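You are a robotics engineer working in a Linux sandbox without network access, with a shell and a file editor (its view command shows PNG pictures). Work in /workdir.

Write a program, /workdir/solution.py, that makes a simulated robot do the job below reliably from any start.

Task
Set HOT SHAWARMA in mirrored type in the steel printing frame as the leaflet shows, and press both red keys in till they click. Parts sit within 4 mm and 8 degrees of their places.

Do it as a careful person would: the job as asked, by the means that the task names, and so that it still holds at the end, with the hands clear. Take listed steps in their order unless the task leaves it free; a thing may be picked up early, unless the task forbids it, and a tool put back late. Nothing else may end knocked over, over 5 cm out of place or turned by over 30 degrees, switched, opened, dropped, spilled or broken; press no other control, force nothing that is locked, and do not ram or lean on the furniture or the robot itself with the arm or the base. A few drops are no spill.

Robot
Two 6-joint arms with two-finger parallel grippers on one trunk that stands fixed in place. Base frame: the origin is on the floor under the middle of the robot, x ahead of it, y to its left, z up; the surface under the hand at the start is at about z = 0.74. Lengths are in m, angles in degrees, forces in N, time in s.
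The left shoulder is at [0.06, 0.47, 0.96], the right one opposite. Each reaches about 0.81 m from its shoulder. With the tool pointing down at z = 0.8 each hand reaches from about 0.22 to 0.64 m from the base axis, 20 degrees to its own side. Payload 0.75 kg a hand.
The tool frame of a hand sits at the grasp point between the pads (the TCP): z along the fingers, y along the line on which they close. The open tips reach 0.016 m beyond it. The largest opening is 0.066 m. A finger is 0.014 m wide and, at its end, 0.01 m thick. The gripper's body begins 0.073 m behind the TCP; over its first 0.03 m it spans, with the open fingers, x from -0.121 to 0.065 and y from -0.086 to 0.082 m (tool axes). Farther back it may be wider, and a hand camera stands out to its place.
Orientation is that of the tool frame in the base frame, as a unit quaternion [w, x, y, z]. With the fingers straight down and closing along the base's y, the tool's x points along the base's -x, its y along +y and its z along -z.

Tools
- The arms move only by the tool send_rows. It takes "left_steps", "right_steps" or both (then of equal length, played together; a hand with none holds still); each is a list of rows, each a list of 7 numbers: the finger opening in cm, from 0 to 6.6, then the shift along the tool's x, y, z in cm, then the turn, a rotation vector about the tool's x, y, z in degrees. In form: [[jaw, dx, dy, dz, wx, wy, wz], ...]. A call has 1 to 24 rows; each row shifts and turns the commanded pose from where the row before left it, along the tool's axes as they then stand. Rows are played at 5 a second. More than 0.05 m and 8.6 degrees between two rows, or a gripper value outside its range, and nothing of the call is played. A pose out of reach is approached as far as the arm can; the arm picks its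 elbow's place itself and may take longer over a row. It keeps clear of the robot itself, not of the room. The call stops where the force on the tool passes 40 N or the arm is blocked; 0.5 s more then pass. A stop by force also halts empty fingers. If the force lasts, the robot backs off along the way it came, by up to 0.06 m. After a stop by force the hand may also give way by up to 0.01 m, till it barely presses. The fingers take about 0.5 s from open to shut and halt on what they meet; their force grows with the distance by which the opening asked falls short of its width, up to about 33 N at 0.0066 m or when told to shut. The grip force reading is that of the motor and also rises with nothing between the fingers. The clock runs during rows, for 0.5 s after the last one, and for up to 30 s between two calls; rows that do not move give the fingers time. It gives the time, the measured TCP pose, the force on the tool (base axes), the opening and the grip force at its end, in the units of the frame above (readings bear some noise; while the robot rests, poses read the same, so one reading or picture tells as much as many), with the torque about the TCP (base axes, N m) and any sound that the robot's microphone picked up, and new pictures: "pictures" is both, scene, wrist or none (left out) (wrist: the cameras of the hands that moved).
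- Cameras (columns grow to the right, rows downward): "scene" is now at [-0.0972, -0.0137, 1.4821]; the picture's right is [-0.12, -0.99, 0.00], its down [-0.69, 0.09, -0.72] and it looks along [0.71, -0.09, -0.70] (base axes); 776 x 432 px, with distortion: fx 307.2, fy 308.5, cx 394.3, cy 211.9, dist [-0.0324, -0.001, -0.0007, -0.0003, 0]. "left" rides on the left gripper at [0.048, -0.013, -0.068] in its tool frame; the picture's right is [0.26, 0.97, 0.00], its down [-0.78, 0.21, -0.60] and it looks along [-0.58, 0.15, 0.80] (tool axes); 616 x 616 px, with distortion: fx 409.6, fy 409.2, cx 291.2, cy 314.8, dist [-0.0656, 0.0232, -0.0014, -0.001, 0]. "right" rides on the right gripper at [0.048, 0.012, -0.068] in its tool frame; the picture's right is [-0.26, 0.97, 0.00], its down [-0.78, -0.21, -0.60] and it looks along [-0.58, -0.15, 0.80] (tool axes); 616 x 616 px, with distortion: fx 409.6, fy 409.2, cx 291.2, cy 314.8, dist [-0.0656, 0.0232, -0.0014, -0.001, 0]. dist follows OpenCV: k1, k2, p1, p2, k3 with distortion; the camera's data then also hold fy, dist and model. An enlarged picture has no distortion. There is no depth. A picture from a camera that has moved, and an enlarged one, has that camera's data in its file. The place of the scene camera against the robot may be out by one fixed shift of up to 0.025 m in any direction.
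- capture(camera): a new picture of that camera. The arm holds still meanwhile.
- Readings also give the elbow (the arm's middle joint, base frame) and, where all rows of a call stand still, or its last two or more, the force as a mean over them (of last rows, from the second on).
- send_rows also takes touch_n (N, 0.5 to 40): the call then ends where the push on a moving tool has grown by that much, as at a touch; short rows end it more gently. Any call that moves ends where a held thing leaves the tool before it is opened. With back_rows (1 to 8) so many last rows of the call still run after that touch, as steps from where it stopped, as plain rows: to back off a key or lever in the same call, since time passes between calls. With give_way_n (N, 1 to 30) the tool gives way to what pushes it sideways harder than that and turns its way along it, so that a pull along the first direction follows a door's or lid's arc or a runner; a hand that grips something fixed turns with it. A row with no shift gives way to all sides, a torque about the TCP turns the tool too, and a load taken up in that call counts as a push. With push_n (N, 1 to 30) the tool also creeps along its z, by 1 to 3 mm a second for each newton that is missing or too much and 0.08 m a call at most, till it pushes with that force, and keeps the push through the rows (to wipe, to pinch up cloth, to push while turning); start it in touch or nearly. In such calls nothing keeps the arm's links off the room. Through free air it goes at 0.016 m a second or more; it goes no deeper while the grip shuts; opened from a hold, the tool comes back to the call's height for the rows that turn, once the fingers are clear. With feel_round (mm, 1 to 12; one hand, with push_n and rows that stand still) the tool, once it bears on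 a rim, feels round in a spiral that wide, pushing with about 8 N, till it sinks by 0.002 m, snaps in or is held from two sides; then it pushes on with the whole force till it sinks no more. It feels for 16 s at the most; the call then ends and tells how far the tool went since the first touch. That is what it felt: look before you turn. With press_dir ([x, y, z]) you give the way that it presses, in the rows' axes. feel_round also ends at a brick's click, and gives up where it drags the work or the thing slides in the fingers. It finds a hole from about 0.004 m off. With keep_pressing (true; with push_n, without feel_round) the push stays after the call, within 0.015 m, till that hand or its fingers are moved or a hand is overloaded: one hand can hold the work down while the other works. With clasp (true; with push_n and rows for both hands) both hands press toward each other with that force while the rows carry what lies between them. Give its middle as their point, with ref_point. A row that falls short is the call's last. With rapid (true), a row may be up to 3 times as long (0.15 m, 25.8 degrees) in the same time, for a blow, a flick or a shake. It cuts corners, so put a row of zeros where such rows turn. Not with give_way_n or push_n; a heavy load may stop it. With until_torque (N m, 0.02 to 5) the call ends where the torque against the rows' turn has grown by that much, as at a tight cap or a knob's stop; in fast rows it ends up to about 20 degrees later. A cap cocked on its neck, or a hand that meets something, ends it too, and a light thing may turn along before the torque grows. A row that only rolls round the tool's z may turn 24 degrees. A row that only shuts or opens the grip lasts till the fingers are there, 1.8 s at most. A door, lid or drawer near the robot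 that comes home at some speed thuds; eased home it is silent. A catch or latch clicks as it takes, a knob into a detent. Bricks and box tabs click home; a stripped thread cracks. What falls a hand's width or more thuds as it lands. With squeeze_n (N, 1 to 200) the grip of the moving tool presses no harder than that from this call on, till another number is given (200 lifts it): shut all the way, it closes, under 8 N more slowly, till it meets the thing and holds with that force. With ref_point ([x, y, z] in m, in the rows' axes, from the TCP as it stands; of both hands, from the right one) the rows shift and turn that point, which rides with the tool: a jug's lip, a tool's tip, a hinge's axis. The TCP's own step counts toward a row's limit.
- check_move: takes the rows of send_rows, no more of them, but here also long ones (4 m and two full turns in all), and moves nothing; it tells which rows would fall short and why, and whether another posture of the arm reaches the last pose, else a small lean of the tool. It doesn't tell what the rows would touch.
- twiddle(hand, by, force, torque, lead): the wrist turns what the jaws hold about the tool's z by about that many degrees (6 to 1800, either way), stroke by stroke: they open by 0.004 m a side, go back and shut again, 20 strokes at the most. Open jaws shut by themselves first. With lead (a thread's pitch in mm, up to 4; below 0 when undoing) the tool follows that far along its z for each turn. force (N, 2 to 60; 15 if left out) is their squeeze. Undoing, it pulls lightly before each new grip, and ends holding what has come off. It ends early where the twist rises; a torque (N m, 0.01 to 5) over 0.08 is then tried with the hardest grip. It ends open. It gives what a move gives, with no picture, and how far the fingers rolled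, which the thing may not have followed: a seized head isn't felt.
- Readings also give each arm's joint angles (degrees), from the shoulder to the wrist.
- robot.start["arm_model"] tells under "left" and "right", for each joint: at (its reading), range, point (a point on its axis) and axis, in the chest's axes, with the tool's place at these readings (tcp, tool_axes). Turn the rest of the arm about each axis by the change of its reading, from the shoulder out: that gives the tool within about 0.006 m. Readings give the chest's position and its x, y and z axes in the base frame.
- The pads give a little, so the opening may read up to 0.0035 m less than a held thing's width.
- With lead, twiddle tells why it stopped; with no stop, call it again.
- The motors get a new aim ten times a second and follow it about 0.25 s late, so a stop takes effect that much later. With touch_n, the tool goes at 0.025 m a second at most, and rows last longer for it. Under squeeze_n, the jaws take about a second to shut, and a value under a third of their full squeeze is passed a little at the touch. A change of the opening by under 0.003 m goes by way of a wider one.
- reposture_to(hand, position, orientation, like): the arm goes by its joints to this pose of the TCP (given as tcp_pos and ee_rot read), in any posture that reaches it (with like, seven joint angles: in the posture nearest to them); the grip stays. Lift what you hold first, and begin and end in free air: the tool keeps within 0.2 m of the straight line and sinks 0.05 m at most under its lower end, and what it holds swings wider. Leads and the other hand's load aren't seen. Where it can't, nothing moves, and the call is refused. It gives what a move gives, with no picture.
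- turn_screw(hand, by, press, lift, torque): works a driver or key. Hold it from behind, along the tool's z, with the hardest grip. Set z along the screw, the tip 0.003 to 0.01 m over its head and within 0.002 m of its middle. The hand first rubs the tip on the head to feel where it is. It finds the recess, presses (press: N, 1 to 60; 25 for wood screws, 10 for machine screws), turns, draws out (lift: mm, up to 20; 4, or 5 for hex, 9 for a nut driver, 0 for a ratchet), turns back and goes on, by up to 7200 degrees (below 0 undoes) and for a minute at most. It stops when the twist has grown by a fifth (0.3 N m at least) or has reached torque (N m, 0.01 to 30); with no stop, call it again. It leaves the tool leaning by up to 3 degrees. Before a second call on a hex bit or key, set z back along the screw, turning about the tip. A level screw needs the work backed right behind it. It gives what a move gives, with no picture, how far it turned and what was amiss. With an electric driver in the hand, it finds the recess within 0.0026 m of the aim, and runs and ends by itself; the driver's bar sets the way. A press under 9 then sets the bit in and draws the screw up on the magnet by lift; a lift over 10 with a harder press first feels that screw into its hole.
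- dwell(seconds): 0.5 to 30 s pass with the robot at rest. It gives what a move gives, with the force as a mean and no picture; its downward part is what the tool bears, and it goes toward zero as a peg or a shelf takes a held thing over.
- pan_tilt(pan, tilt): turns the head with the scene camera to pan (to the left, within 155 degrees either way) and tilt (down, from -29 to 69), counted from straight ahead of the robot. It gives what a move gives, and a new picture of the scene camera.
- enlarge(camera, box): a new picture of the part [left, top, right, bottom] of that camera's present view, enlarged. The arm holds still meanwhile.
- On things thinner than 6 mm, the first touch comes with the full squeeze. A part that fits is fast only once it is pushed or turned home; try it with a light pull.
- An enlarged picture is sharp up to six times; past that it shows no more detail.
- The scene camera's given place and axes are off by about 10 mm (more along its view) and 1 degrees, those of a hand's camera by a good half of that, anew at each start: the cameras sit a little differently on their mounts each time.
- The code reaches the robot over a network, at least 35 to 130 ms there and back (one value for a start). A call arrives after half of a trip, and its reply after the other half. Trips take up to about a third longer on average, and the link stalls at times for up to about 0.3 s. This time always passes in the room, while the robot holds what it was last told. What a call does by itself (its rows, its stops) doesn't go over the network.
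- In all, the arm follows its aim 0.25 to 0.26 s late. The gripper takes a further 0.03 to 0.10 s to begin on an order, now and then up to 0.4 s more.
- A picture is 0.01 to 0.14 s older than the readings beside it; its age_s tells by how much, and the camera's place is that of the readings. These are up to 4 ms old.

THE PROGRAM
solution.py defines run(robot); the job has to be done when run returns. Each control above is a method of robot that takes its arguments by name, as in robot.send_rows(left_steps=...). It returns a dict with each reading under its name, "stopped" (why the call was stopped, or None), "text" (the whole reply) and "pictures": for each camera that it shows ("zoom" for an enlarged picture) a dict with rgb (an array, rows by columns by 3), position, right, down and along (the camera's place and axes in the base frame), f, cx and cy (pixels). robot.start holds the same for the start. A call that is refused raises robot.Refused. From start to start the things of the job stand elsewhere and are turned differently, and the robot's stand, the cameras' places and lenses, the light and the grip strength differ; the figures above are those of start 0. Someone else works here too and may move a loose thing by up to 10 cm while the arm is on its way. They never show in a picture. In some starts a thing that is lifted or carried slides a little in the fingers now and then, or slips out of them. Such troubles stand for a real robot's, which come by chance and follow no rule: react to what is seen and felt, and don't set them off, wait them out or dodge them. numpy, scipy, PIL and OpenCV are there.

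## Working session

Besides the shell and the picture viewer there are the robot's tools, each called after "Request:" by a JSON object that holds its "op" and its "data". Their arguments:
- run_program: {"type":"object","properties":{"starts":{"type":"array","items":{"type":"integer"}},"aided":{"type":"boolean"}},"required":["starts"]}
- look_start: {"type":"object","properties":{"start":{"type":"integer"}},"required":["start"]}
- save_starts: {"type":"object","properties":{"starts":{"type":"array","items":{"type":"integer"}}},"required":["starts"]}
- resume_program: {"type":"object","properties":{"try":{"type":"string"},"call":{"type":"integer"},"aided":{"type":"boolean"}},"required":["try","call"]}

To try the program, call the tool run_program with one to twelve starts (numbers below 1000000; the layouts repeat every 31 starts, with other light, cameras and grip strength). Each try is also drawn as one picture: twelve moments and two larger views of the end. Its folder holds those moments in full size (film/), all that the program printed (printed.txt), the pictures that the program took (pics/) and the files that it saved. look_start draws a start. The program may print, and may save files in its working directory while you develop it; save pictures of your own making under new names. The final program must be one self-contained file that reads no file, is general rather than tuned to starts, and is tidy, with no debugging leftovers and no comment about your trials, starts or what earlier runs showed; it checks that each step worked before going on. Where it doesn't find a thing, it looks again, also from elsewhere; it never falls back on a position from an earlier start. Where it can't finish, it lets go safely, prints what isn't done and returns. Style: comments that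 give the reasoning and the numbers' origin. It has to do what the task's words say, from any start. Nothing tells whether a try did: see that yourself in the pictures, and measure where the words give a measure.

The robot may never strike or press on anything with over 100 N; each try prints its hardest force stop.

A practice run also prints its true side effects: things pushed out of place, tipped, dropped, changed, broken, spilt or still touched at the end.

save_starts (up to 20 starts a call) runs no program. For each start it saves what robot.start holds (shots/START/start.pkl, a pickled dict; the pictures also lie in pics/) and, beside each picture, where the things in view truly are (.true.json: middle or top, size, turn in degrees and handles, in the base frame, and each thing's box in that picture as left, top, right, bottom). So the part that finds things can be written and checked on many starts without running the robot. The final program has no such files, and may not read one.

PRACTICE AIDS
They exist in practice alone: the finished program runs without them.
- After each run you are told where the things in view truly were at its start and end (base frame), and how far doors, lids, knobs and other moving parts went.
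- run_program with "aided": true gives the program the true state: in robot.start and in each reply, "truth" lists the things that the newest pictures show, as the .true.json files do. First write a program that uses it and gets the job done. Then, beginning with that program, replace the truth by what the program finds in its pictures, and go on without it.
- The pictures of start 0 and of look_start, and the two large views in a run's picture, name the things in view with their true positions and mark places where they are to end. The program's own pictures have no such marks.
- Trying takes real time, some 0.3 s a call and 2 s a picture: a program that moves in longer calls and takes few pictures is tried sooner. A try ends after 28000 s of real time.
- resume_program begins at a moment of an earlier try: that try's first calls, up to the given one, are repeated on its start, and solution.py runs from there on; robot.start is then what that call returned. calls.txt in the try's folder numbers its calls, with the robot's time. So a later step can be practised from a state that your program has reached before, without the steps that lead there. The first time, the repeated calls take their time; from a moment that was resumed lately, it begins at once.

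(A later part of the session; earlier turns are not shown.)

View /tmp/a.png

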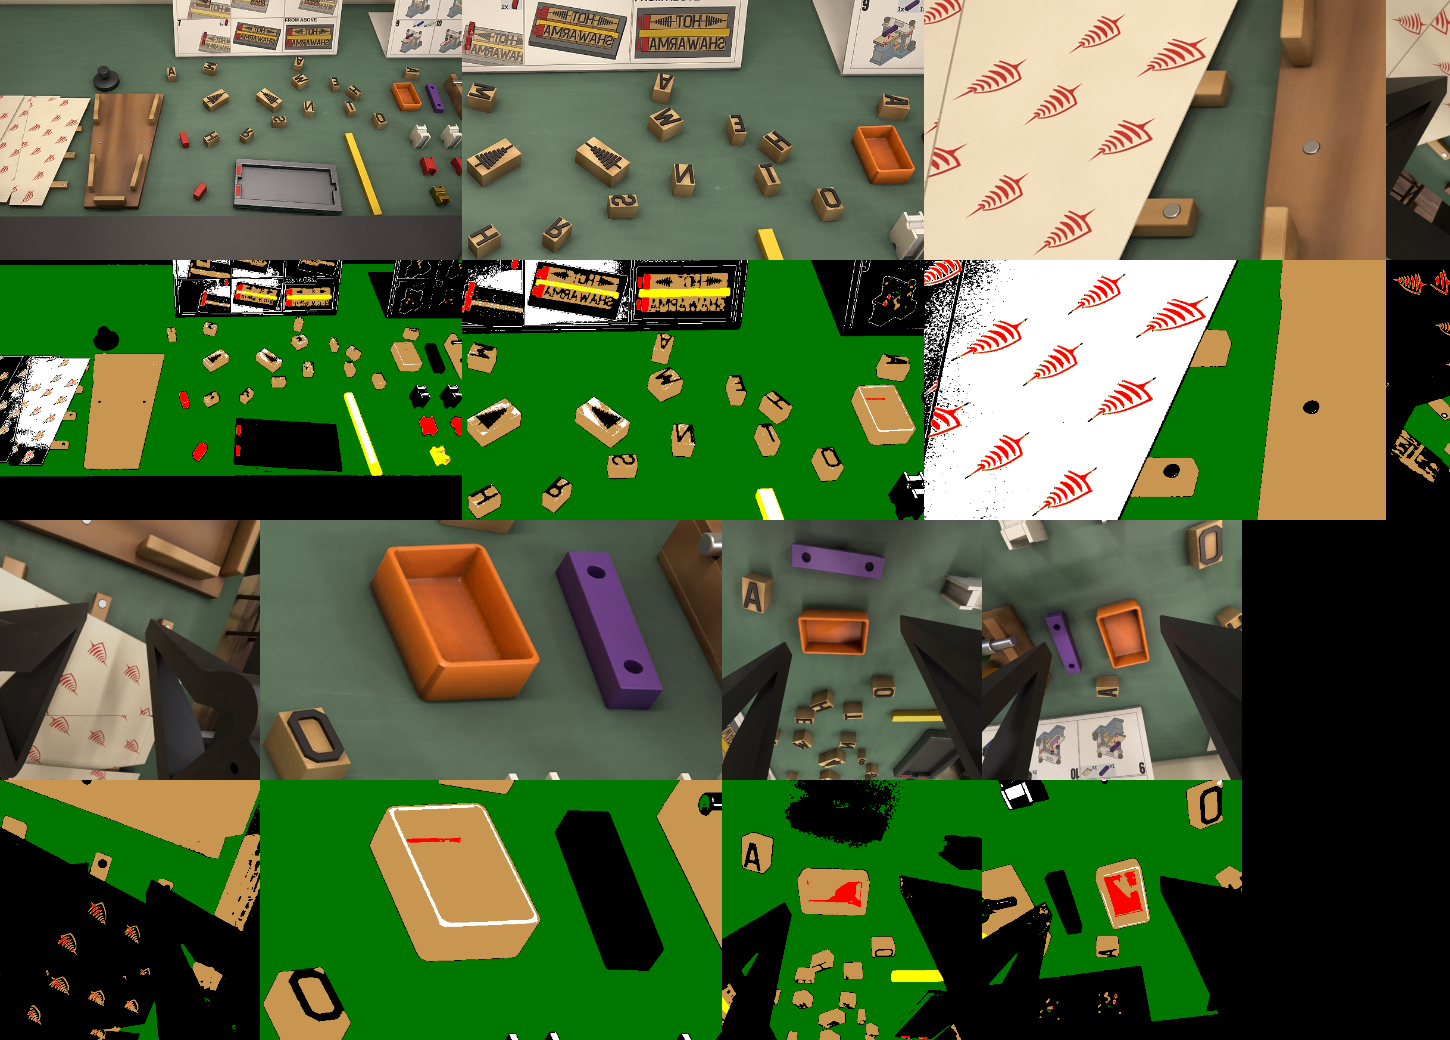

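```bash
cd /workdir && wc -l src/* solution.py && cat dev/mk.sh && cat src/a_geom.py src/b_model.py
```

```text
    98 src/a_geom.py
   209 src/b_model.py
   195 src/c_view.py
   187 src/d_search.py
   251 src/e_arm.py
   101 src/f_calibrate.py
   101 src/g_space.py
   134 src/g_stray.py
   290 src/h_plan.py
   585 src/i_job.py
  2126 solution.py
  4277 total
#!/bin/bash
# builds solution.py from src: plain (log lines stripped), or with an experiment file and saved state
cd /workdir
if [ -n "$1" ]; then cat src/*.py dev/dbg.py > solution.py
 if [ -n "$2" ]; then echo "BLOB='$(base64 -w0 $2)'" >> solution.py; fi
 cat $1 >> solution.py
else cat src/*.py | grep -vE '^\s*log\(' > solution.py; fi
python3 -c "import ast;ast.parse(open('solution.py').read())"
"""Sets HOT SHAWARMA in mirrored type in the printing frame, and locks both lines with the red keys.

The slots leave 0.6 mm of play, while the arms are soft and read their poses degrees amiss. So:

1. The scene camera finds the frame and the parts, and each hand looks at the blocks from eight
   postures. One fit over all these pictures tells where the fingers and cameras truly are.
2. The parts go in in the leaflet's order: the bar, the upper line, the lower line, the keys. Each is
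   looked at again just before it is gripped, and in the fingers. One that no hand can both take
   and set is first put down where it can be gripped better.
3. A part is rolled into its slot and feels for the walls; a picture then shows whether it sits.
4. Each key is pressed till its click is heard, and the whole forme gets a last look.

After any mishap the robot frees its hand, looks the table over anew and goes on from what it sees.
Lengths are in metres and angles in radians, unless MM or DEG or a comment says otherwise.
"""

import collections
import functools
import itertools
import re

import cv2
import numpy as np
from scipy.ndimage import gaussian_filter1d, map_coordinates
from scipy.spatial.transform import Rotation

MM = 0.001
DEG = np.pi / 180
UP = np.array([0.0, 0.0, 1.0])


# ----------------------------------------------------------------------------
# Rigid motions. A pose is a 4x4 matrix; a twist is (shift, rotation vector).
# ----------------------------------------------------------------------------

def pose(rotation=None, position=(0, 0, 0)):
    T = np.eye(4)
    if rotation is not None:
        T[:3, :3] = rotation
    T[:3, 3] = position
    return T


def inv(T):
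    return pose(T[:3, :3].T, -T[:3, :3].T @ T[:3, 3])


def apply(T, points):
    return np.asarray(points) @ T[:3, :3].T + T[:3, 3]


def turn(vector):
    return cv2.Rodrigues(np.array(vector, float))[0]


def turn_of(rotation):
    return Rotation.from_matrix(rotation).as_rotvec()


def from_twist(twist):
    return pose(turn(twist[3:]), twist[:3])


def twist_of(T):
    return np.r_[T[:3, 3], turn_of(T[:3, :3])]


def shift(x=0.0, y=0.0, z=0.0):
    return pose(None, (x, y, z))


def spin(x=0.0, y=0.0, z=0.0):
    return pose(turn((x, y, z)))


def yaw_of(T):
    return np.arctan2(T[1, 0], T[0, 0])


def wrap(angle, period=2 * np.pi):
    return (angle + period / 2) % period - period / 2


def adjoint(T):
    """Carries a twist from T's own axes into those that T is given in."""
    R = T[:3, :3]
    return np.block([[R, np.cross(T[:3, 3], R, axisb=0, axisc=0)], [np.zeros((3, 3)), R]])


def spread(shifts, turns):
    """Covariance of a twist from its standard deviations in mm and degrees."""
    return np.diag(np.r_[np.ones(3) * shifts * MM, np.ones(3) * turns * DEG] ** 2)


def box_corners(low, high, count=2):
    """A box's corners, or a lattice of so many points each way."""
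    return np.array(list(itertools.product(*np.linspace(low, high, count).T)))


# ----------------------------------------------------------------------------
# The parts, as measured in enlarged pictures. Each has its origin in the middle
# of its underside, x along the line of type and y towards the letter's head.
# ----------------------------------------------------------------------------

TABLE = 0.74
DEPTH = 30 * MM          # every block and key, across the line
SHOULDER = 21 * MM       # height of the wooden body
FACE = 23 * MM           # height of the raised letter
FRAME_HALF = np.array([103.2, 53.2]) * MM
BED_HALF = np.array([89.2, 39.2]) * MM
RIM = 18 * MM
BED = 6 * MM
NOTCH_HALF = np.array([97.2, 8.6]) * MM
LINE_Y = 23.6 * MM       # half the bar, 0.6 mm of play, half a block
MARK_X, MARK_HALF = -96.3 * MM, np.array([4.0, 11.0]) * MM   # red marks at the key end


def both_sides(half):
    return half + [(-x, y) for x, y in half[::-1]]


def both_ends(half):
    return half + [(-x, -y) for x, y in half]


def spit_outline():
    """A 53 mm rod with seven slices of meat, 5 mm apart, that grow towards +x."""
    top = [(-26.3, 0.8)]
    for i in range(7):
        x, y = -13.75 + 5 * i, 4 + 4 * i / 3
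        top += [(x - 1.65, 0.8), (x - 1.65, y), (x + 1.65, y), (x + 1.65, 0.8)]
    top.append((26.3, 0.8))
    return top + [(x, -y) for x, y in top[::-1]]


# Width in mm, then the outline of the mirrored letter and those of its holes.
# N and E are spare type: they are known only so as not to be taken for others.
TYPE = {
    "H": (18, both_sides([(4.4, 1.7), (4.4, 13), (7.8, 13), (7.8, -13), (4.4, -13), (4.4, -1.7)])),
    "O": (19, both_sides([(4.5, 13), (8.3, 9.2), (8.3, -9.2), (4.5, -13)]),
          both_sides([(3.1, 9.6), (4.9, 7.8), (4.9, -7.8), (3.1, -9.6)])),
    "T": (15, both_sides([(6.3, 13), (6.3, 9.6), (1.7, 9.6), (1.7, -13)])),
    "S": (16, both_ends([(-6.8, 5.5), (-6.8, 9.1), (-2.9, 13), (2.9, 13), (6.8, 9.1), (6.8, 2.1),
                         (3, -1.7), (-1.5, -1.7), (-3.4, -3.6), (-3.4, -7.7), (-1.5, -9.6),
                         (1.5, -9.6), (3.4, -7.7), (3.4, -5.5)])),
    "A": (20, both_sides([(2.9, 13), (8.5, -13), (5.1, -13), (3.7, -6.8)]),
          [(0, 8.6), (2.9, -3.5), (-2.9, -3.5)]),
    "W": (27, both_sides([(1.8, 8.3), (5.1, -5.8), (8.4, 13), (12, 13), (7.4, -13), (3, -13), (0.1, -0.2)])),
    "R": (17, [(7.3, 13), (7.3, -13), (3.9, -13), (3.9, -1.8), (1, -1.8), (-3.5, -13), (-7.3, -13),
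               (-3.1, -1.8), (-7.3, 2.1), (-7.3, 9.2), (-3.5, 13)],
          [(3.9, 9.6), (3.9, 1.6), (-2.1, 1.6), (-3.9, 3.4), (-3.9, 7.8), (-2.1, 9.6)]),
    "M": (24, both_sides([(0.1, -2.2), (6.2, 13), (10.8, 13), (10.8, -13), (7.4, -13), (7.4, 5.8), (1.6, -7.4)])),
    "N": (21, both_ends([(-9.3, 13), (-5.9, 13), (-5.9, -6.2), (5.6, 13), (9.3, 13)])),
    "E": (14, [(-5.8, 13), (5.8, 13), (5.8, 9.6), (-2.4, 9.6), (-2.4, 1.7), (4, 1.7), (4, -1.7),
               (-2.4, -1.7), (-2.4, -9.6), (5.8, -9.6), (5.8, -13), (-5.8, -13)]),
    "spit": (55, spit_outline()),
}
SIZE = {name: np.array([spec[0] * MM, DEPTH, SHOULDER]) for name, spec in TYPE.items()}
SIZE.update(key=np.array([14, 30, 20]) * MM, bar=np.array([193, 16, 12]) * MM,
            frame=np.r_[2 * FRAME_HALF, RIM])
SAME_BOTH_WAYS = {"H", "O", "S", "N", "key", "bar"}


def corners(name, margin=0.0):
    w, d, h = SIZE[name]
    top = FACE if name in TYPE else h
    return box_corners((-w / 2 - margin, -d / 2 - margin, 0), (w / 2 + margin, d / 2 + margin, top + margin))


BARE, GREY, WOOD, RED, YELLOW = range(5)    # colours: of the table, of steel and ink, and of the parts


def boxes(name):
    """A part as boxes: lowest corner, highest corner and colour."""
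    if name != "frame":
        return [(*corners(name)[[0, -1]], {"key": RED, "bar": YELLOW}.get(name, WOOD))]
    (x, y), (u, v), (a, b) = FRAME_HALF, BED_HALF, MARK_HALF
    steel = [((-x, -y, 0), (x, y, BED)), ((-x, -y, 0), (x, -v, RIM)), ((-x, v, 0), (x, y, RIM)),
             ((-x, -y, 0), (-u, y, RIM)), ((u, -y, 0), (x, y, RIM))]
    marks = [((MARK_X - a, line - b, RIM), (MARK_X + a, line + b, RIM + 0.2 * MM), RED) for line in (-LINE_Y, LINE_Y)]
    return [(*box, GREY) for box in steel] + marks


class Edges:
    """Sample points on the edges that a part shows to a camera. Across each, in the
    direction `out`, one colour channel of the picture is expected to fall."""

    def __init__(self, gap, least=0):
        self.gap, self.least, self.rows = gap, least, []

    def add(self, a, b, out, channel):
        self.rows.append((*a, *b, *out, CHANNELS.index(channel), self.gap))

    def add_box(self, size, eye, outline, crease=None, bevel=0.0):
        """A box's outline against the background, and the creases round its top.
        Rounded edges show inside the sharp ones, by `bevel` on the slant."""
        half, middle = size / 2 - bevel / 2, size[2] / 2 * UP
        axes = np.eye(3)
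        for i, j in ((0, 1), (0, 2), (1, 2)):
            for si, sj in itertools.product((-1, 1), repeat=2):
                ni, nj, along = si * axes[i], sj * axes[j], axes[3 - i - j] * half
                centre = middle + (ni + nj) * half
                seen_i, seen_j = (eye - centre) @ ni > 0, (eye - centre) @ nj > 0
                if seen_i != seen_j:
                    self.add(centre - along, centre + along, nj if seen_i else ni, outline)
                elif seen_i and seen_j and nj[2] > 0 and crease:
                    self.add(centre - along, centre + along, ni, crease)

    def array(self):
        """A row for each sample: its place, the edge's direction, `out` and the channel."""
        rows = np.array(self.rows, float).reshape(-1, 11)
        run = rows[:, 3:6] - rows[:, :3]
        length = np.linalg.norm(run, axis=1)
        counts = np.int32(np.maximum(np.round(length / rows[:, 10]), self.least))
        i = np.repeat(np.arange(len(rows)), counts)
        share = (np.arange(len(i)) - (np.cumsum(counts) - counts)[i] + 1) / (counts[i] + 1)
        return np.c_[rows[i, :3] + share[:, None] * run[i], run[i] / length[i, None], rows[i, 6:10]]


@functools.cache
def letter_edges(name):
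    edges = Edges(1.6 * MM)
    for k, outline in enumerate(TYPE[name][1:]):
        points = np.array(outline, float) * MM
        clockwise = cv2.contourArea(np.float32(outline), True) < 0
        for a, b in zip(points, np.roll(points, -1, axis=0)):
            into_ink = np.array([b[1] - a[1], a[0] - b[0], 0]) * (1 if clockwise == (k == 0) else -1)
            edges.add((*a, FACE), (*b, FACE), into_ink / np.linalg.norm(into_ink), "ink")
    return edges.array()


def part_edges(name, eye, face=False):
    """Edges of a part seen from `eye` (in the part's axes). Of a block in its line only the `face` shows."""
    edges = Edges(4 * MM, 14) if name == "bar" else Edges(1.6 * MM)    # the bar's short ends count like its sides
    if name not in TYPE:
        edges.add_box(SIZE[name], eye, "red" if name == "key" else "yellow", bevel=(0.6 if name == "key" else 0.2) * MM)
    elif not face:
        edges.add_box(SIZE[name], eye, "wood", "bright")
    if name not in TYPE or eye[2] < FACE:
        return edges.array()
    # The letter's flanks are dark too, so a flank that faces the eye ends at its foot.
    letter = letter_edges(name).copy()
    letter[((eye - letter[:, :3]) * letter[:, 6:9]).sum(1) < 0, 2] = SHOULDER
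    return np.vstack([edges.array(), letter])


def model(name, face=False):
    return lambda eye: part_edges(name, eye, face)


def frame_edges(eye):
    edges = Edges(3.5 * MM)
    bevel = 0.3 * MM    # the rounded edges show this far inside the sharp ones
    outer, inner = FRAME_HALF - bevel, BED_HALF + bevel
    for i, s in itertools.product((0, 1), (-1, 1)):
        out, along, top = s * np.eye(3)[i], np.eye(3)[1 - i], RIM * UP
        # The walls mirror the table darkly, and make an edge where enough of them is in view.
        middle, half = out * outer[i] + top, along * outer[1 - i]
        edges.add(middle - half, middle + half, out, "bright" if eye @ out - outer[i] > 0.12 * eye[2] else "steel")
        if inner[i] - eye @ out > 0.12 * eye[2]:
            middle, notch = out * inner[i] + top, along * (NOTCH_HALF[1] + bevel) * (i == 0)
            for t in (-1, 1):
                edges.add(middle + t * notch, middle + t * along * inner[1 - i], -out, "bright")
    edges.gap = 2 * MM
    ring = np.array([(1, 1), (1, -1), (-1, -1), (-1, 1), (1, 1)])
    for y in (-LINE_Y, LINE_Y):
        for p, q in zip(ring, ring[1:]):
            edges.add((*(p * MARK_HALF + (MARK_X, y)), RIM), (*(q * MARK_HALF + (MARK_X, y)), RIM),
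                      (*(p + q) / 2, 0), "red")
    return edges.array()


def forme_edges(parts, eye):
    """Edges of the frame with these parts (name, pose) in it: what they leave in sight of it, and their faces."""
    edges, faces = frame_edges(eye), []
    for name, T in parts:
        points, near = apply(inv(T), edges[:, :3]), apply(inv(T), eye)
        entries = (corners(name, 1 * MM)[[0, -1], None] - points) / (near - points + 1e-9)
        edges = edges[np.maximum(entries.min(0).max(1), 0) > entries.max(0).min(1)]
        if name in TYPE and near[2] - FACE > 0.7 * np.hypot(*near[:2]):    # seen flatly, a letter is all flanks
            face = part_edges(name, near, face=True)[::4]
            face = face[np.abs(face[:, 3]) > 0.5] if name == "spit" else face    # one slice looks like the next
            R = T[:3, :3]
            faces.append(np.c_[apply(T, face[:, :3]), face[:, 3:6] @ R.T, face[:, 6:9] @ R.T, face[:, 9]])
    return np.vstack([edges, *faces])


# Felt against a wall, a finger ends in a square block, 14 mm wide and 9.5 mm thick,
# 16 mm beyond the TCP. To the camera it tapers, to an edge 4.4 mm nearer the camera's side.
TIP = np.array([-0.5, 0, 16]) * MM
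PAD_HALF, PAD_THICK = 7.2 * MM, 9.5 * MM


def finger_outline(side, opening, back):
    """A finger's outline as the hand's camera sees it, to `back` behind the tip (tool's axes)."""
    tip = TIP + np.array([(9.4, 1.2, 0), (9.4, -0.25, 0), (-0.6, -0.25, 0)]) * MM
    points = np.vstack([tip[0] + back * np.array([0.24, 0.32, -1]), tip, tip[2] + back * np.array([-0.3, 0.073, -1])])
    return (points + (0, opening / 2, 0)) * (1, side, 1)


def finger_edges(opening):
    edges = Edges(1.2 * MM)
    for side in (-1, 1):
        a, b, c, d, e = finger_outline(side, opening, 20 * MM)
        for p, q, inward in ((a, b, (-1, -side, -0.5)), (c, d, (0, side, -1)), (d, e, (1, side, 0))):
            edges.add(p, q, inward, "bright")
    return edges.array()
```

```bash
cd /workdir && cat src/c_view.py src/d_search.py
```

```text
# ----------------------------------------------------------------------------
# Pictures
# ----------------------------------------------------------------------------

# Logarithms of colour ratios change little with shade. Ink and the bar are told by brightness too,
# as wood and yellow go white when overexposed. Beside each channel is the least fall per pixel
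# that counts as an edge, some three times the grain.
CHANNELS = ["wood", "ink", "red", "yellow", "steel", "bright"]
MIX = np.array([[1, -0.5, -0.5], [1.5, 0, -1], [1, -1, 0], [1, 0.3, -0.6], [0.5, -1, 0.5], [0.33, 0.33, 0.33]])
LEAST_FALL = np.array([0.035, 0.04, 0.06, 0.04, 0.012, 0.04])


class View:
    """One picture, its lens, and where its camera stood (`T`, in the world)."""

    def __init__(self, picture):
        self.rgb = picture["rgb"]
        self.size = np.array(self.rgb.shape[1::-1])
        self.f = np.array([picture["f"], picture.get("fy", picture["f"])])
        self.centre = np.array([picture["cx"], picture["cy"]])
        self.dist = np.array(picture.get("dist", np.zeros(5)))
        axes = np.array([picture["right"], picture["down"], picture["along"]]).T
        self.T = self.given = pose(Rotation.from_matrix(axes).as_matrix(), picture["position"])
        self.hidden = np.zeros(self.rgb.shape[:2], np.uint8)
        r, g, b = cv2.split(np.log(self.smooth()))
        # The table is the greenest large thing in view, and serves as the white balance.
        green = (g - r - np.abs(g - b - 0.2) / 2)[::4, ::4]
        low, high = np.percentile(green, (75, 95))
        self.balance = np.array([np.median(c[::4, ::4][(green >= low) & (green <= high)]) for c in (r, g, b)])
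        r, g, b = (c - level for c, level in zip((r, g, b), self.balance))
        # Against it, (red/green, green/blue) is about (0.2, -0.15) for grey things,
        # (0.45, 0.2) for wood, (1.1, 0) for red and (0.3, 0.5 or more) for yellow.
        rg, gb = r - g, g - b
        self.glare = self.rgb[..., 0] > 235    # at the top of the camera's range, where colours fade
        self.table = (rg - 0.4 * gb < 0.14) & (rg < 0.16) & (np.abs(gb) < 0.2) & (rg > -0.2) & ~self.glare
        self.red = (rg > 0.65) & (gb < 0.3) & (gb > -0.35)
        self.yellow = (gb > 0.3 + 0.9 * np.maximum(rg - 0.25, 0)) & (rg < 0.55) & (rg > 0.05)
        self.wood = (rg + gb > 0.35) & ~self.red & ~self.yellow
        self.white = (np.abs(rg - 0.2) < 0.15) & (np.abs(gb + 0.1) < 0.2) & (g > 0.35)

    @functools.lru_cache(2)
    def smooth(self):
        """The offset of 12 grey levels keeps the grain of dark places from blowing up in the logarithm."""
        return cv2.GaussianBlur(np.float32(self.rgb), (0, 0), 0.7) + 12

    def light(self, blur):
        """Brightness in red and green, where wood and ink differ most."""
        return cv2.GaussianBlur(self.smooth() @ np.float32((1, 0.5, 0) / np.exp(self.balance)), (0, 0), blur)

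    def project(self, points):
        """Pixels of points given in the camera's axes."""
        p = points[..., :2] / np.maximum(points[..., 2:], 1e-3)
        x, y = p[..., 0], p[..., 1]
        r2 = np.minimum(x * x + y * y, 2.5)    # the lens formula folds back far outside the picture
        k1, k2, p1, p2 = self.dist[:4]
        k = 1 + k1 * r2 + k2 * r2 * r2
        return self.centre + self.f * np.stack([x * k + 2 * p1 * x * y + p2 * (r2 + 2 * x * x),
                                                y * k + 2 * p2 * x * y + p1 * (r2 + 2 * y * y)], -1)

    def pixels(self, points):
        return self.project(apply(inv(self.T), points))

    def inside(self, pixels, border=3):
        return np.all((pixels >= border) & (pixels <= self.size - 1 - border), -1)

    def cover(self, mask, points, border=3):
        """Paints the convex body with these corners (camera's axes) into the mask."""
        hull = cv2.convexHull(np.int32(np.clip(self.project(points), -5000, 5000)))
        cv2.fillConvexPoly(mask, hull, 1)
        if border:
            cv2.polylines(mask, [hull], True, 1, 2 * border)
        return mask

    def plan(self, image, grid, z, outside=0.0):
        """The image as it would look from straight above, for things at height z."""
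        pixels = np.float32(self.pixels(grid.points(z)))
        return cv2.remap(np.float32(image), pixels[..., 0], pixels[..., 1], cv2.INTER_LINEAR,
                         borderValue=(outside,) * 3)


class Grid:
    """A patch of the table in cells; columns run along x and rows along y."""

    def __init__(self, low, high, cell):
        self.low, self.cell = np.array(low[:2], float), cell
        self.xs, self.ys = (np.arange(low[i], high[i], cell) for i in (0, 1))

    def points(self, z):
        x, y = np.meshgrid(self.xs, self.ys)
        return np.stack([x, y, np.full_like(x, z)], -1)

    def cells(self, points):
        return (np.asarray(points)[..., :2] - self.low) / self.cell


def seek_edges(view, T, edges, reach, hidden):
    """Looks up to `reach` pixels to either side of each edge sample for the steepest fall.
    Gives the points in view, the normals, the pixels found and whether each is a true edge."""
    at = view.project(apply(T, edges[:, :3]))
    ok = view.inside(at) & (apply(T, edges[:, :3])[:, 2] > 0.015)
    ok[ok] = hidden[np.int32(at[ok, 1]), np.int32(at[ok, 0])] == 0
    edges, at = edges[ok], at[ok]
    along, out = (view.project(apply(T, edges[:, :3] + 1e-4 * edges[:, k:k + 3])) - at for k in (3, 6))
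    normal = along[:, ::-1] * (-1, 1) / (np.linalg.norm(along, axis=1, keepdims=True) + 1e-12)
    normal *= np.where((normal * out).sum(1) < 0, -1, 1)[:, None]
    steps = np.arange(-reach - 1, reach + 1.01, 0.5)
    line = at[:, None] + normal[:, None] * steps[:, None]
    channel = np.int32(edges[:, 9])
    colours = np.stack([map_coordinates(view.smooth()[..., c], (line[..., 1], line[..., 0]), order=1, mode="nearest")
                        for c in range(3)], -1)
    profile = (np.log(colours) * MIX[channel][:, None]).sum(-1)
    fall = profile[:, :-2] - profile[:, 2:]
    cell = np.int32(np.clip(line[:, 1:-1], 0, view.size - 1))
    fall[hidden[cell[..., 1], cell[..., 0]] > 0] = 0
    # Of two like edges the nearer is the likelier one.
    rows = np.arange(len(at))
    best = (fall * (1 - 0.5 * (steps[1:-1] / (reach + 1)) ** 2)).argmax(1)
    sharp = fall[rows, best] > LEAST_FALL[channel]
    # Logarithms shift an edge towards its dark side, so its place is taken from the plain
    # colours: the middle of their change within 1.5 pixels.
    near = np.clip(best[:, None] + np.arange(-3, 4), 0, fall.shape[1] - 1)
    change = (colours[:, :-2] - colours[:, 2:])[rows[:, None], near]
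    change = (change * change[:, 3:4]).sum(-1)
    change = np.maximum(change - 0.5 * change.max(1, keepdims=True), 0) + 1e-9
    offset = (steps[near + 1] * change).sum(1) / change.sum(1)
    return edges[:, :3], normal, at + normal * offset[:, None], sharp


class Fit:
    """A model laid over a picture. T is its pose in the camera's axes; `free` is the pose that
    the picture alone favours, and `weight` the inverse covariance of a twist of that;
    `share` of the `count` edge samples in view lie on an edge."""

    def __init__(self, view, edges_from, T, prior, reach, hidden=None, flaw=0.15 * MM):
        hidden = view.hidden if hidden is None else hidden
        first, stiffness = T, np.linalg.inv(prior)
        reaches = [reach * 0.6 ** k for k in range(12) if reach * 0.6 ** k > 3]
        for reach in reaches[:1] + reaches + [3, 3]:
            edges = edges_from(inv(T)[:3, 3])
            points, normal, found, sharp = seek_edges(view, T, edges, reach, hidden)
            self.count = len(points)
            if sharp.sum() < 8:
                self.weight, pull, self.share = np.zeros((6, 6)), np.zeros(6), 0.0
                break
            for _ in range(3):
                seen = apply(T, points)
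                at = view.project(seen)
                miss = ((found - at) * normal).sum(1)
                slope = np.stack([((view.project(apply(T, points + 1e-5 * axis)) - at) * normal).sum(1)
                                  for axis in np.eye(3)], 1) / 1e-5
                J = np.c_[slope, np.cross(points, slope)]
                noise = np.hypot(0.4, flaw * view.f[0] / seen[:, 2])
                scale = np.maximum(noise, reach / 4)
                # Neighbouring samples err alike, so together they count as some 40 at the most.
                w = sharp / (1 + (miss / scale) ** 2) ** 2 / scale ** 2 * min(1.0, 40 / sharp.sum())
                self.weight = J.T @ (J * w[:, None])
                step = np.linalg.solve(self.weight + stiffness, J.T @ (w * miss) - stiffness @ twist_of(inv(first) @ T))
                T = T @ from_twist(step)
                pull = J.T @ (w * miss) - self.weight @ step
            self.share = np.mean(sharp & (np.abs(miss) < 1.8 * noise))
        self.T = T
        self.free = T @ from_twist(np.linalg.solve(self.weight + np.linalg.inv(spread(30, 30)), pull))
        # However many edges agree, model and lens leave a doubt, most of all in the distance.
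        ray = np.r_[inv(T)[:3, 3], 0, 0, 0]
        floor = spread(0.1, 0.12) + np.outer(ray, ray) * 0.005 ** 2
        self.weight = self.weight @ np.linalg.inv(np.eye(6) + floor @ self.weight)

    def good(self, share=0.5):
        return self.share >= share and self.share * self.count >= 20


def fit_part(view, name, T, prior, reach):
    return Fit(view, model(name), T, prior, reach)


def fit_near(view, edges_from, starts, doubt, enough=0.8):
    """Fits a model that is expected at the first of these poses, or else at one of the others, give or
    take `doubt`. The pose found includes what is left of the camera's error at this posture,
    which is just what the next short move has to allow for."""
    best = None
    for T in starts:
        seen = inv(view.T) @ T
        carry = adjoint(inv(seen))
        reach = np.clip(1.2 * np.sqrt(doubt[0, 0]) * view.f[0] / max(seen[2, 3], 0.1), 4, 16)
        fit = Fit(view, edges_from, seen, doubt + carry @ spread(1, 0.3) @ carry.T, reach)
        if best is None or fit.good(best.share + 0.1):    # a pose further off has to match clearly better
            best = fit
        if best.good(enough):
            break
    return view.T @ best.T, best


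def around(T, step):
    return [T @ shift(x * step, y * step) for x, y in itertools.product((0, 1, -1), repeat=2)]

# ----------------------------------------------------------------------------
# Searching a picture for parts
# ----------------------------------------------------------------------------

FIELD = np.array([(0.19, -0.46), (0.74, 0.40)])    # the part of the table that the hands can work on
FACE_CELL = 1.4 * MM    # fine enough for strokes 3.4 mm wide


class Thing:
    """A part as last seen: its name, its pose in the world and how well it matched."""

    def __init__(self, name, T, score=1.0):
        self.name, self.T, self.score = name, T, score

    @property
    def at(self):
        return self.T[:3, 3]

    @property
    def middle(self):
        return apply(self.T, SIZE[self.name][2] / 2 * UP)


def on_table(x, y, yaw):
    return shift(x, y, TABLE) @ spin(z=yaw)


def stencil(layers, yaw, cell, radius):
    """Outlines (in m) with their values, turned by yaw, as a small square image."""
    n, fine = int(np.ceil(radius / cell)), 4
    image = np.zeros(((2 * n + 1) * fine,) * 2, np.float32)
    for outline, value in layers:
        cells = (np.array(outline) @ turn(yaw * UP)[:2, :2].T / cell + n + 0.5) * fine - 0.5
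        cv2.fillPoly(image, [np.int32(np.round(cells * 16))], value, shift=4)
    return cv2.resize(image, (2 * n + 1,) * 2, interpolation=cv2.INTER_AREA)


def rectangle(half, centre=(0, 0)):
    return np.array([(1, 1), (1, -1), (-1, -1), (-1, 1)]) * half + centre


@functools.cache
def face_stencils(name):
    """The brightness of a block's face and the patch it covers, a column for every 7.5 degrees."""
    half = SIZE[name][:2] / 2
    layers = [(rectangle(2 * half), 0.35), (rectangle(half), 1.0)]
    layers += [(np.array(outline) * MM, float(k > 0)) for k, outline in enumerate(TYPE[name][1:])]
    yaws = np.arange(0, 180 if name in SAME_BOTH_WAYS else 360, 7.5) * DEG
    radius = np.hypot(*half) + 2 * MM
    masks = np.array([stencil([(rectangle(half + 2 * MM), 1.0)], yaw, FACE_CELL, radius).ravel() for yaw in yaws]).T
    faces = np.array([cv2.GaussianBlur(stencil(layers, yaw, FACE_CELL, radius), (0, 0), 0.6).ravel() for yaw in yaws]).T
    faces = masks * (faces - (faces * masks).sum(0) / masks.sum(0))
    return yaws, faces / np.linalg.norm(faces, axis=0), masks


def correlate(image, kernel):
    return cv2.filter2D(image, -1, kernel, borderType=cv2.BORDER_CONSTANT)


def settle_on_table(view, name, T, slack):
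    """Lays a part's edges over a rough find. `slack` allows for the camera's own tilt and height."""
    seen = inv(view.T) @ T
    reach = np.clip(2.5 * MM * view.f[0] / seen[2, 3], 3, 14)
    fit = fit_part(view, name, seen, spread([3, 3, 0], [0, 0, 6]) + slack, reach)
    return Thing(name, view.T @ fit.T, fit.share if fit.good(0) else 0.0)


def find_type(view, low, high, slack):
    """All letter and picture blocks that stand face up between two corners of the table."""
    grid = Grid(np.subtract(low[:2], 0.035), np.add(high[:2], 0.035), FACE_CELL)
    blur = 0.4 * grid.cell * view.f[0] / max(view.T[2, 3] - TABLE, 0.05)
    light = view.plan(view.light(blur), grid, TABLE + SHOULDER + MM, 1.5)
    woody = cv2.blur(view.plan(view.wood & (view.hidden == 0), grid, TABLE + SHOULDER), (15, 15)) > 0.25
    pad = 25
    rows, cols = np.nonzero(woody[pad:-pad, pad:-pad]) + np.array([[pad], [pad]])
    scores, yaws = np.zeros((2, len(TYPE), *light.shape), np.float32)
    for k, name in enumerate(TYPE):
        turns, faces, masks = face_stencils(name)
        side, area = round(len(faces) ** 0.5), masks.sum(0)
        windows = np.lib.stride_tricks.sliding_window_view(light, (side, side))
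        for i in range(0, len(rows), 500):
            r, c = rows[i:i + 500], cols[i:i + 500]
            patches = windows[r - side // 2, c - side // 2].reshape(len(r), -1)
            variance = (patches * patches) @ masks - (patches @ masks) ** 2 / area
            match = patches @ faces / np.sqrt(np.maximum(variance, 0) + 0.01 * area)
            scores[k, r, c], yaws[k, r, c] = match.max(1), turns[match.argmax(1)]
    best = scores.max(0)
    found = []
    for row, col in np.argwhere((best > 0.5) & (best == cv2.dilate(best, np.ones((15, 15))))):
        for k, name in enumerate(TYPE):
            score = scores[k, row - 3:row + 4, col - 3:col + 4]
            if score.max() > best[row, col] - 0.1:
                i, j = np.add(np.unravel_index(score.argmax(), score.shape), (row - 3, col - 3))
                thing = settle_on_table(view, name, on_table(grid.xs[j], grid.ys[i], yaws[k, i, j]), slack)
                if thing.score > 0.4:
                    thing.score = (thing.score + score.max()) / 2
                    found.append(thing)
    return without_doubles(found)


def without_doubles(things):
    """Two things cannot stand in one place: the better match stays."""
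    kept = []
    for thing in sorted(things, key=lambda t: -t.score):
        if not any(overlap(thing, other) for other in kept):
            kept.append(thing)
    return kept


def overlap(a, b):
    def within(one, other):
        return np.all(np.abs((one.middle - other.middle) @ other.T[:3, :3]) < SIZE[other.name] / 2 + 3 * MM)
    return "frame" not in (a.name, b.name) and (within(a, b) or within(b, a))


def blobs(view, mask, low, high, z):
    """Each patch of the mask between two corners of the table, as seen from above at height z."""
    grid = Grid(low, high, 1 * MM)
    plan = np.uint8(view.plan(mask & (view.hidden == 0), grid, z) > 0.5)
    plan = cv2.morphologyEx(plan, cv2.MORPH_OPEN, np.ones((3, 3)))
    for contour in cv2.findContours(plan, cv2.RETR_EXTERNAL, cv2.CHAIN_APPROX_NONE)[0]:
        yield np.float32(contour[:, 0] * grid.cell + grid.low)


def match_outline(view, name, outline, z):
    """The pose in which a box best casts this outline on the plane at height z, and their overlap."""
    def middle(polygon):
        m = cv2.moments(np.float32(polygon / MM))
        return np.array([m["m10"], m["m01"]]) / max(m["m00"], 1e-6) * MM

    eye, hull = view.T[:3, 3], cv2.convexHull(outline)[:, 0]
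    area, centre = cv2.contourArea(outline / MM), middle(hull)
    best = (0.0, None)
    for yaw in np.arange(0, 180, 2 if name == "bar" else 6) * DEG:
        T = on_table(*centre, yaw)
        rays = apply(T, corners(name)) - eye
        cast = cv2.convexHull(np.float32((eye + rays * (z - eye[2]) / rays[:, 2:])[:, :2]))[:, 0]
        move = centre - middle(cast)
        common = cv2.intersectConvexConvex(np.float32((cast + move) / MM), np.float32(hull / MM))[0]
        hull_area = cv2.contourArea(hull / MM)
        score = common / (cv2.contourArea(cast / MM) + hull_area - common) * area / hull_area
        if score > best[0]:
            best = (score, shift(*move) @ T)
    return best


def find_plain(view, name, low, high, slack):
    """Keys or the bar, by their colour and outline."""
    z = TABLE + SIZE[name][2] / 2
    top = SIZE[name][0] * SIZE[name][1] / MM ** 2
    found = []
    for outline in blobs(view, view.red if name == "key" else view.yellow, low, high, z):
        if 0.6 * top < cv2.contourArea(outline / MM) < 5 * top:
            score, T = match_outline(view, name, outline, z)
            if score > 0.65:
                thing = settle_on_table(view, name, T, slack)
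                if thing.score > 0.5:
                    thing.score = (thing.score + score) / 2
                    found.append(thing)
    return found


def find_parts(view, slack):
    """Everything that stands upright on the table in this picture, and is wholly in it."""
    return (find_type(view, *FIELD, slack) + find_plain(view, "key", *FIELD, slack)
            + find_plain(view, "bar", *FIELD, slack))


def find_frame(view, low, high):
    """A rough pose of the frame: a rectangle that is not table, ringed by table, red at one end."""
    grid = Grid(low, high, 3 * MM)
    visible = view.hidden == 0
    solid = view.plan(cv2.blur(np.float32((0.5 - view.table) * visible), (3, 3)), grid, TABLE + 0.7 * RIM)
    red = view.plan(cv2.blur(np.float32(view.red & visible), (3, 3)), grid, TABLE + RIM)
    body = [(rectangle(FRAME_HALF + 14 * MM), -1.0), (rectangle(FRAME_HALF), 1.0), (rectangle(BED_HALF), 0.2)]
    marks = [(rectangle(MARK_HALF + 2 * MM, (MARK_X, y)), 1.0) for y in (-LINE_Y, LINE_Y)]
    best = (0.0, None)
    for yaw in np.arange(0, 360, 4) * DEG:
        kernels = [stencil(layers, yaw, grid.cell, 0.14) for layers in (body, marks)]
        shape, marked = (correlate(image, k / np.abs(k).sum()) for image, k in zip((solid, red), kernels))
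        score = 2 * shape + np.minimum(marked, 0.4)
        row, col = np.unravel_index(score.argmax(), score.shape)
        if score[row, col] > best[0]:
            best = (score[row, col], on_table(grid.xs[col], grid.ys[row], yaw))
    return Thing("frame", best[1], best[0]) if best[0] > 0.6 else None
```

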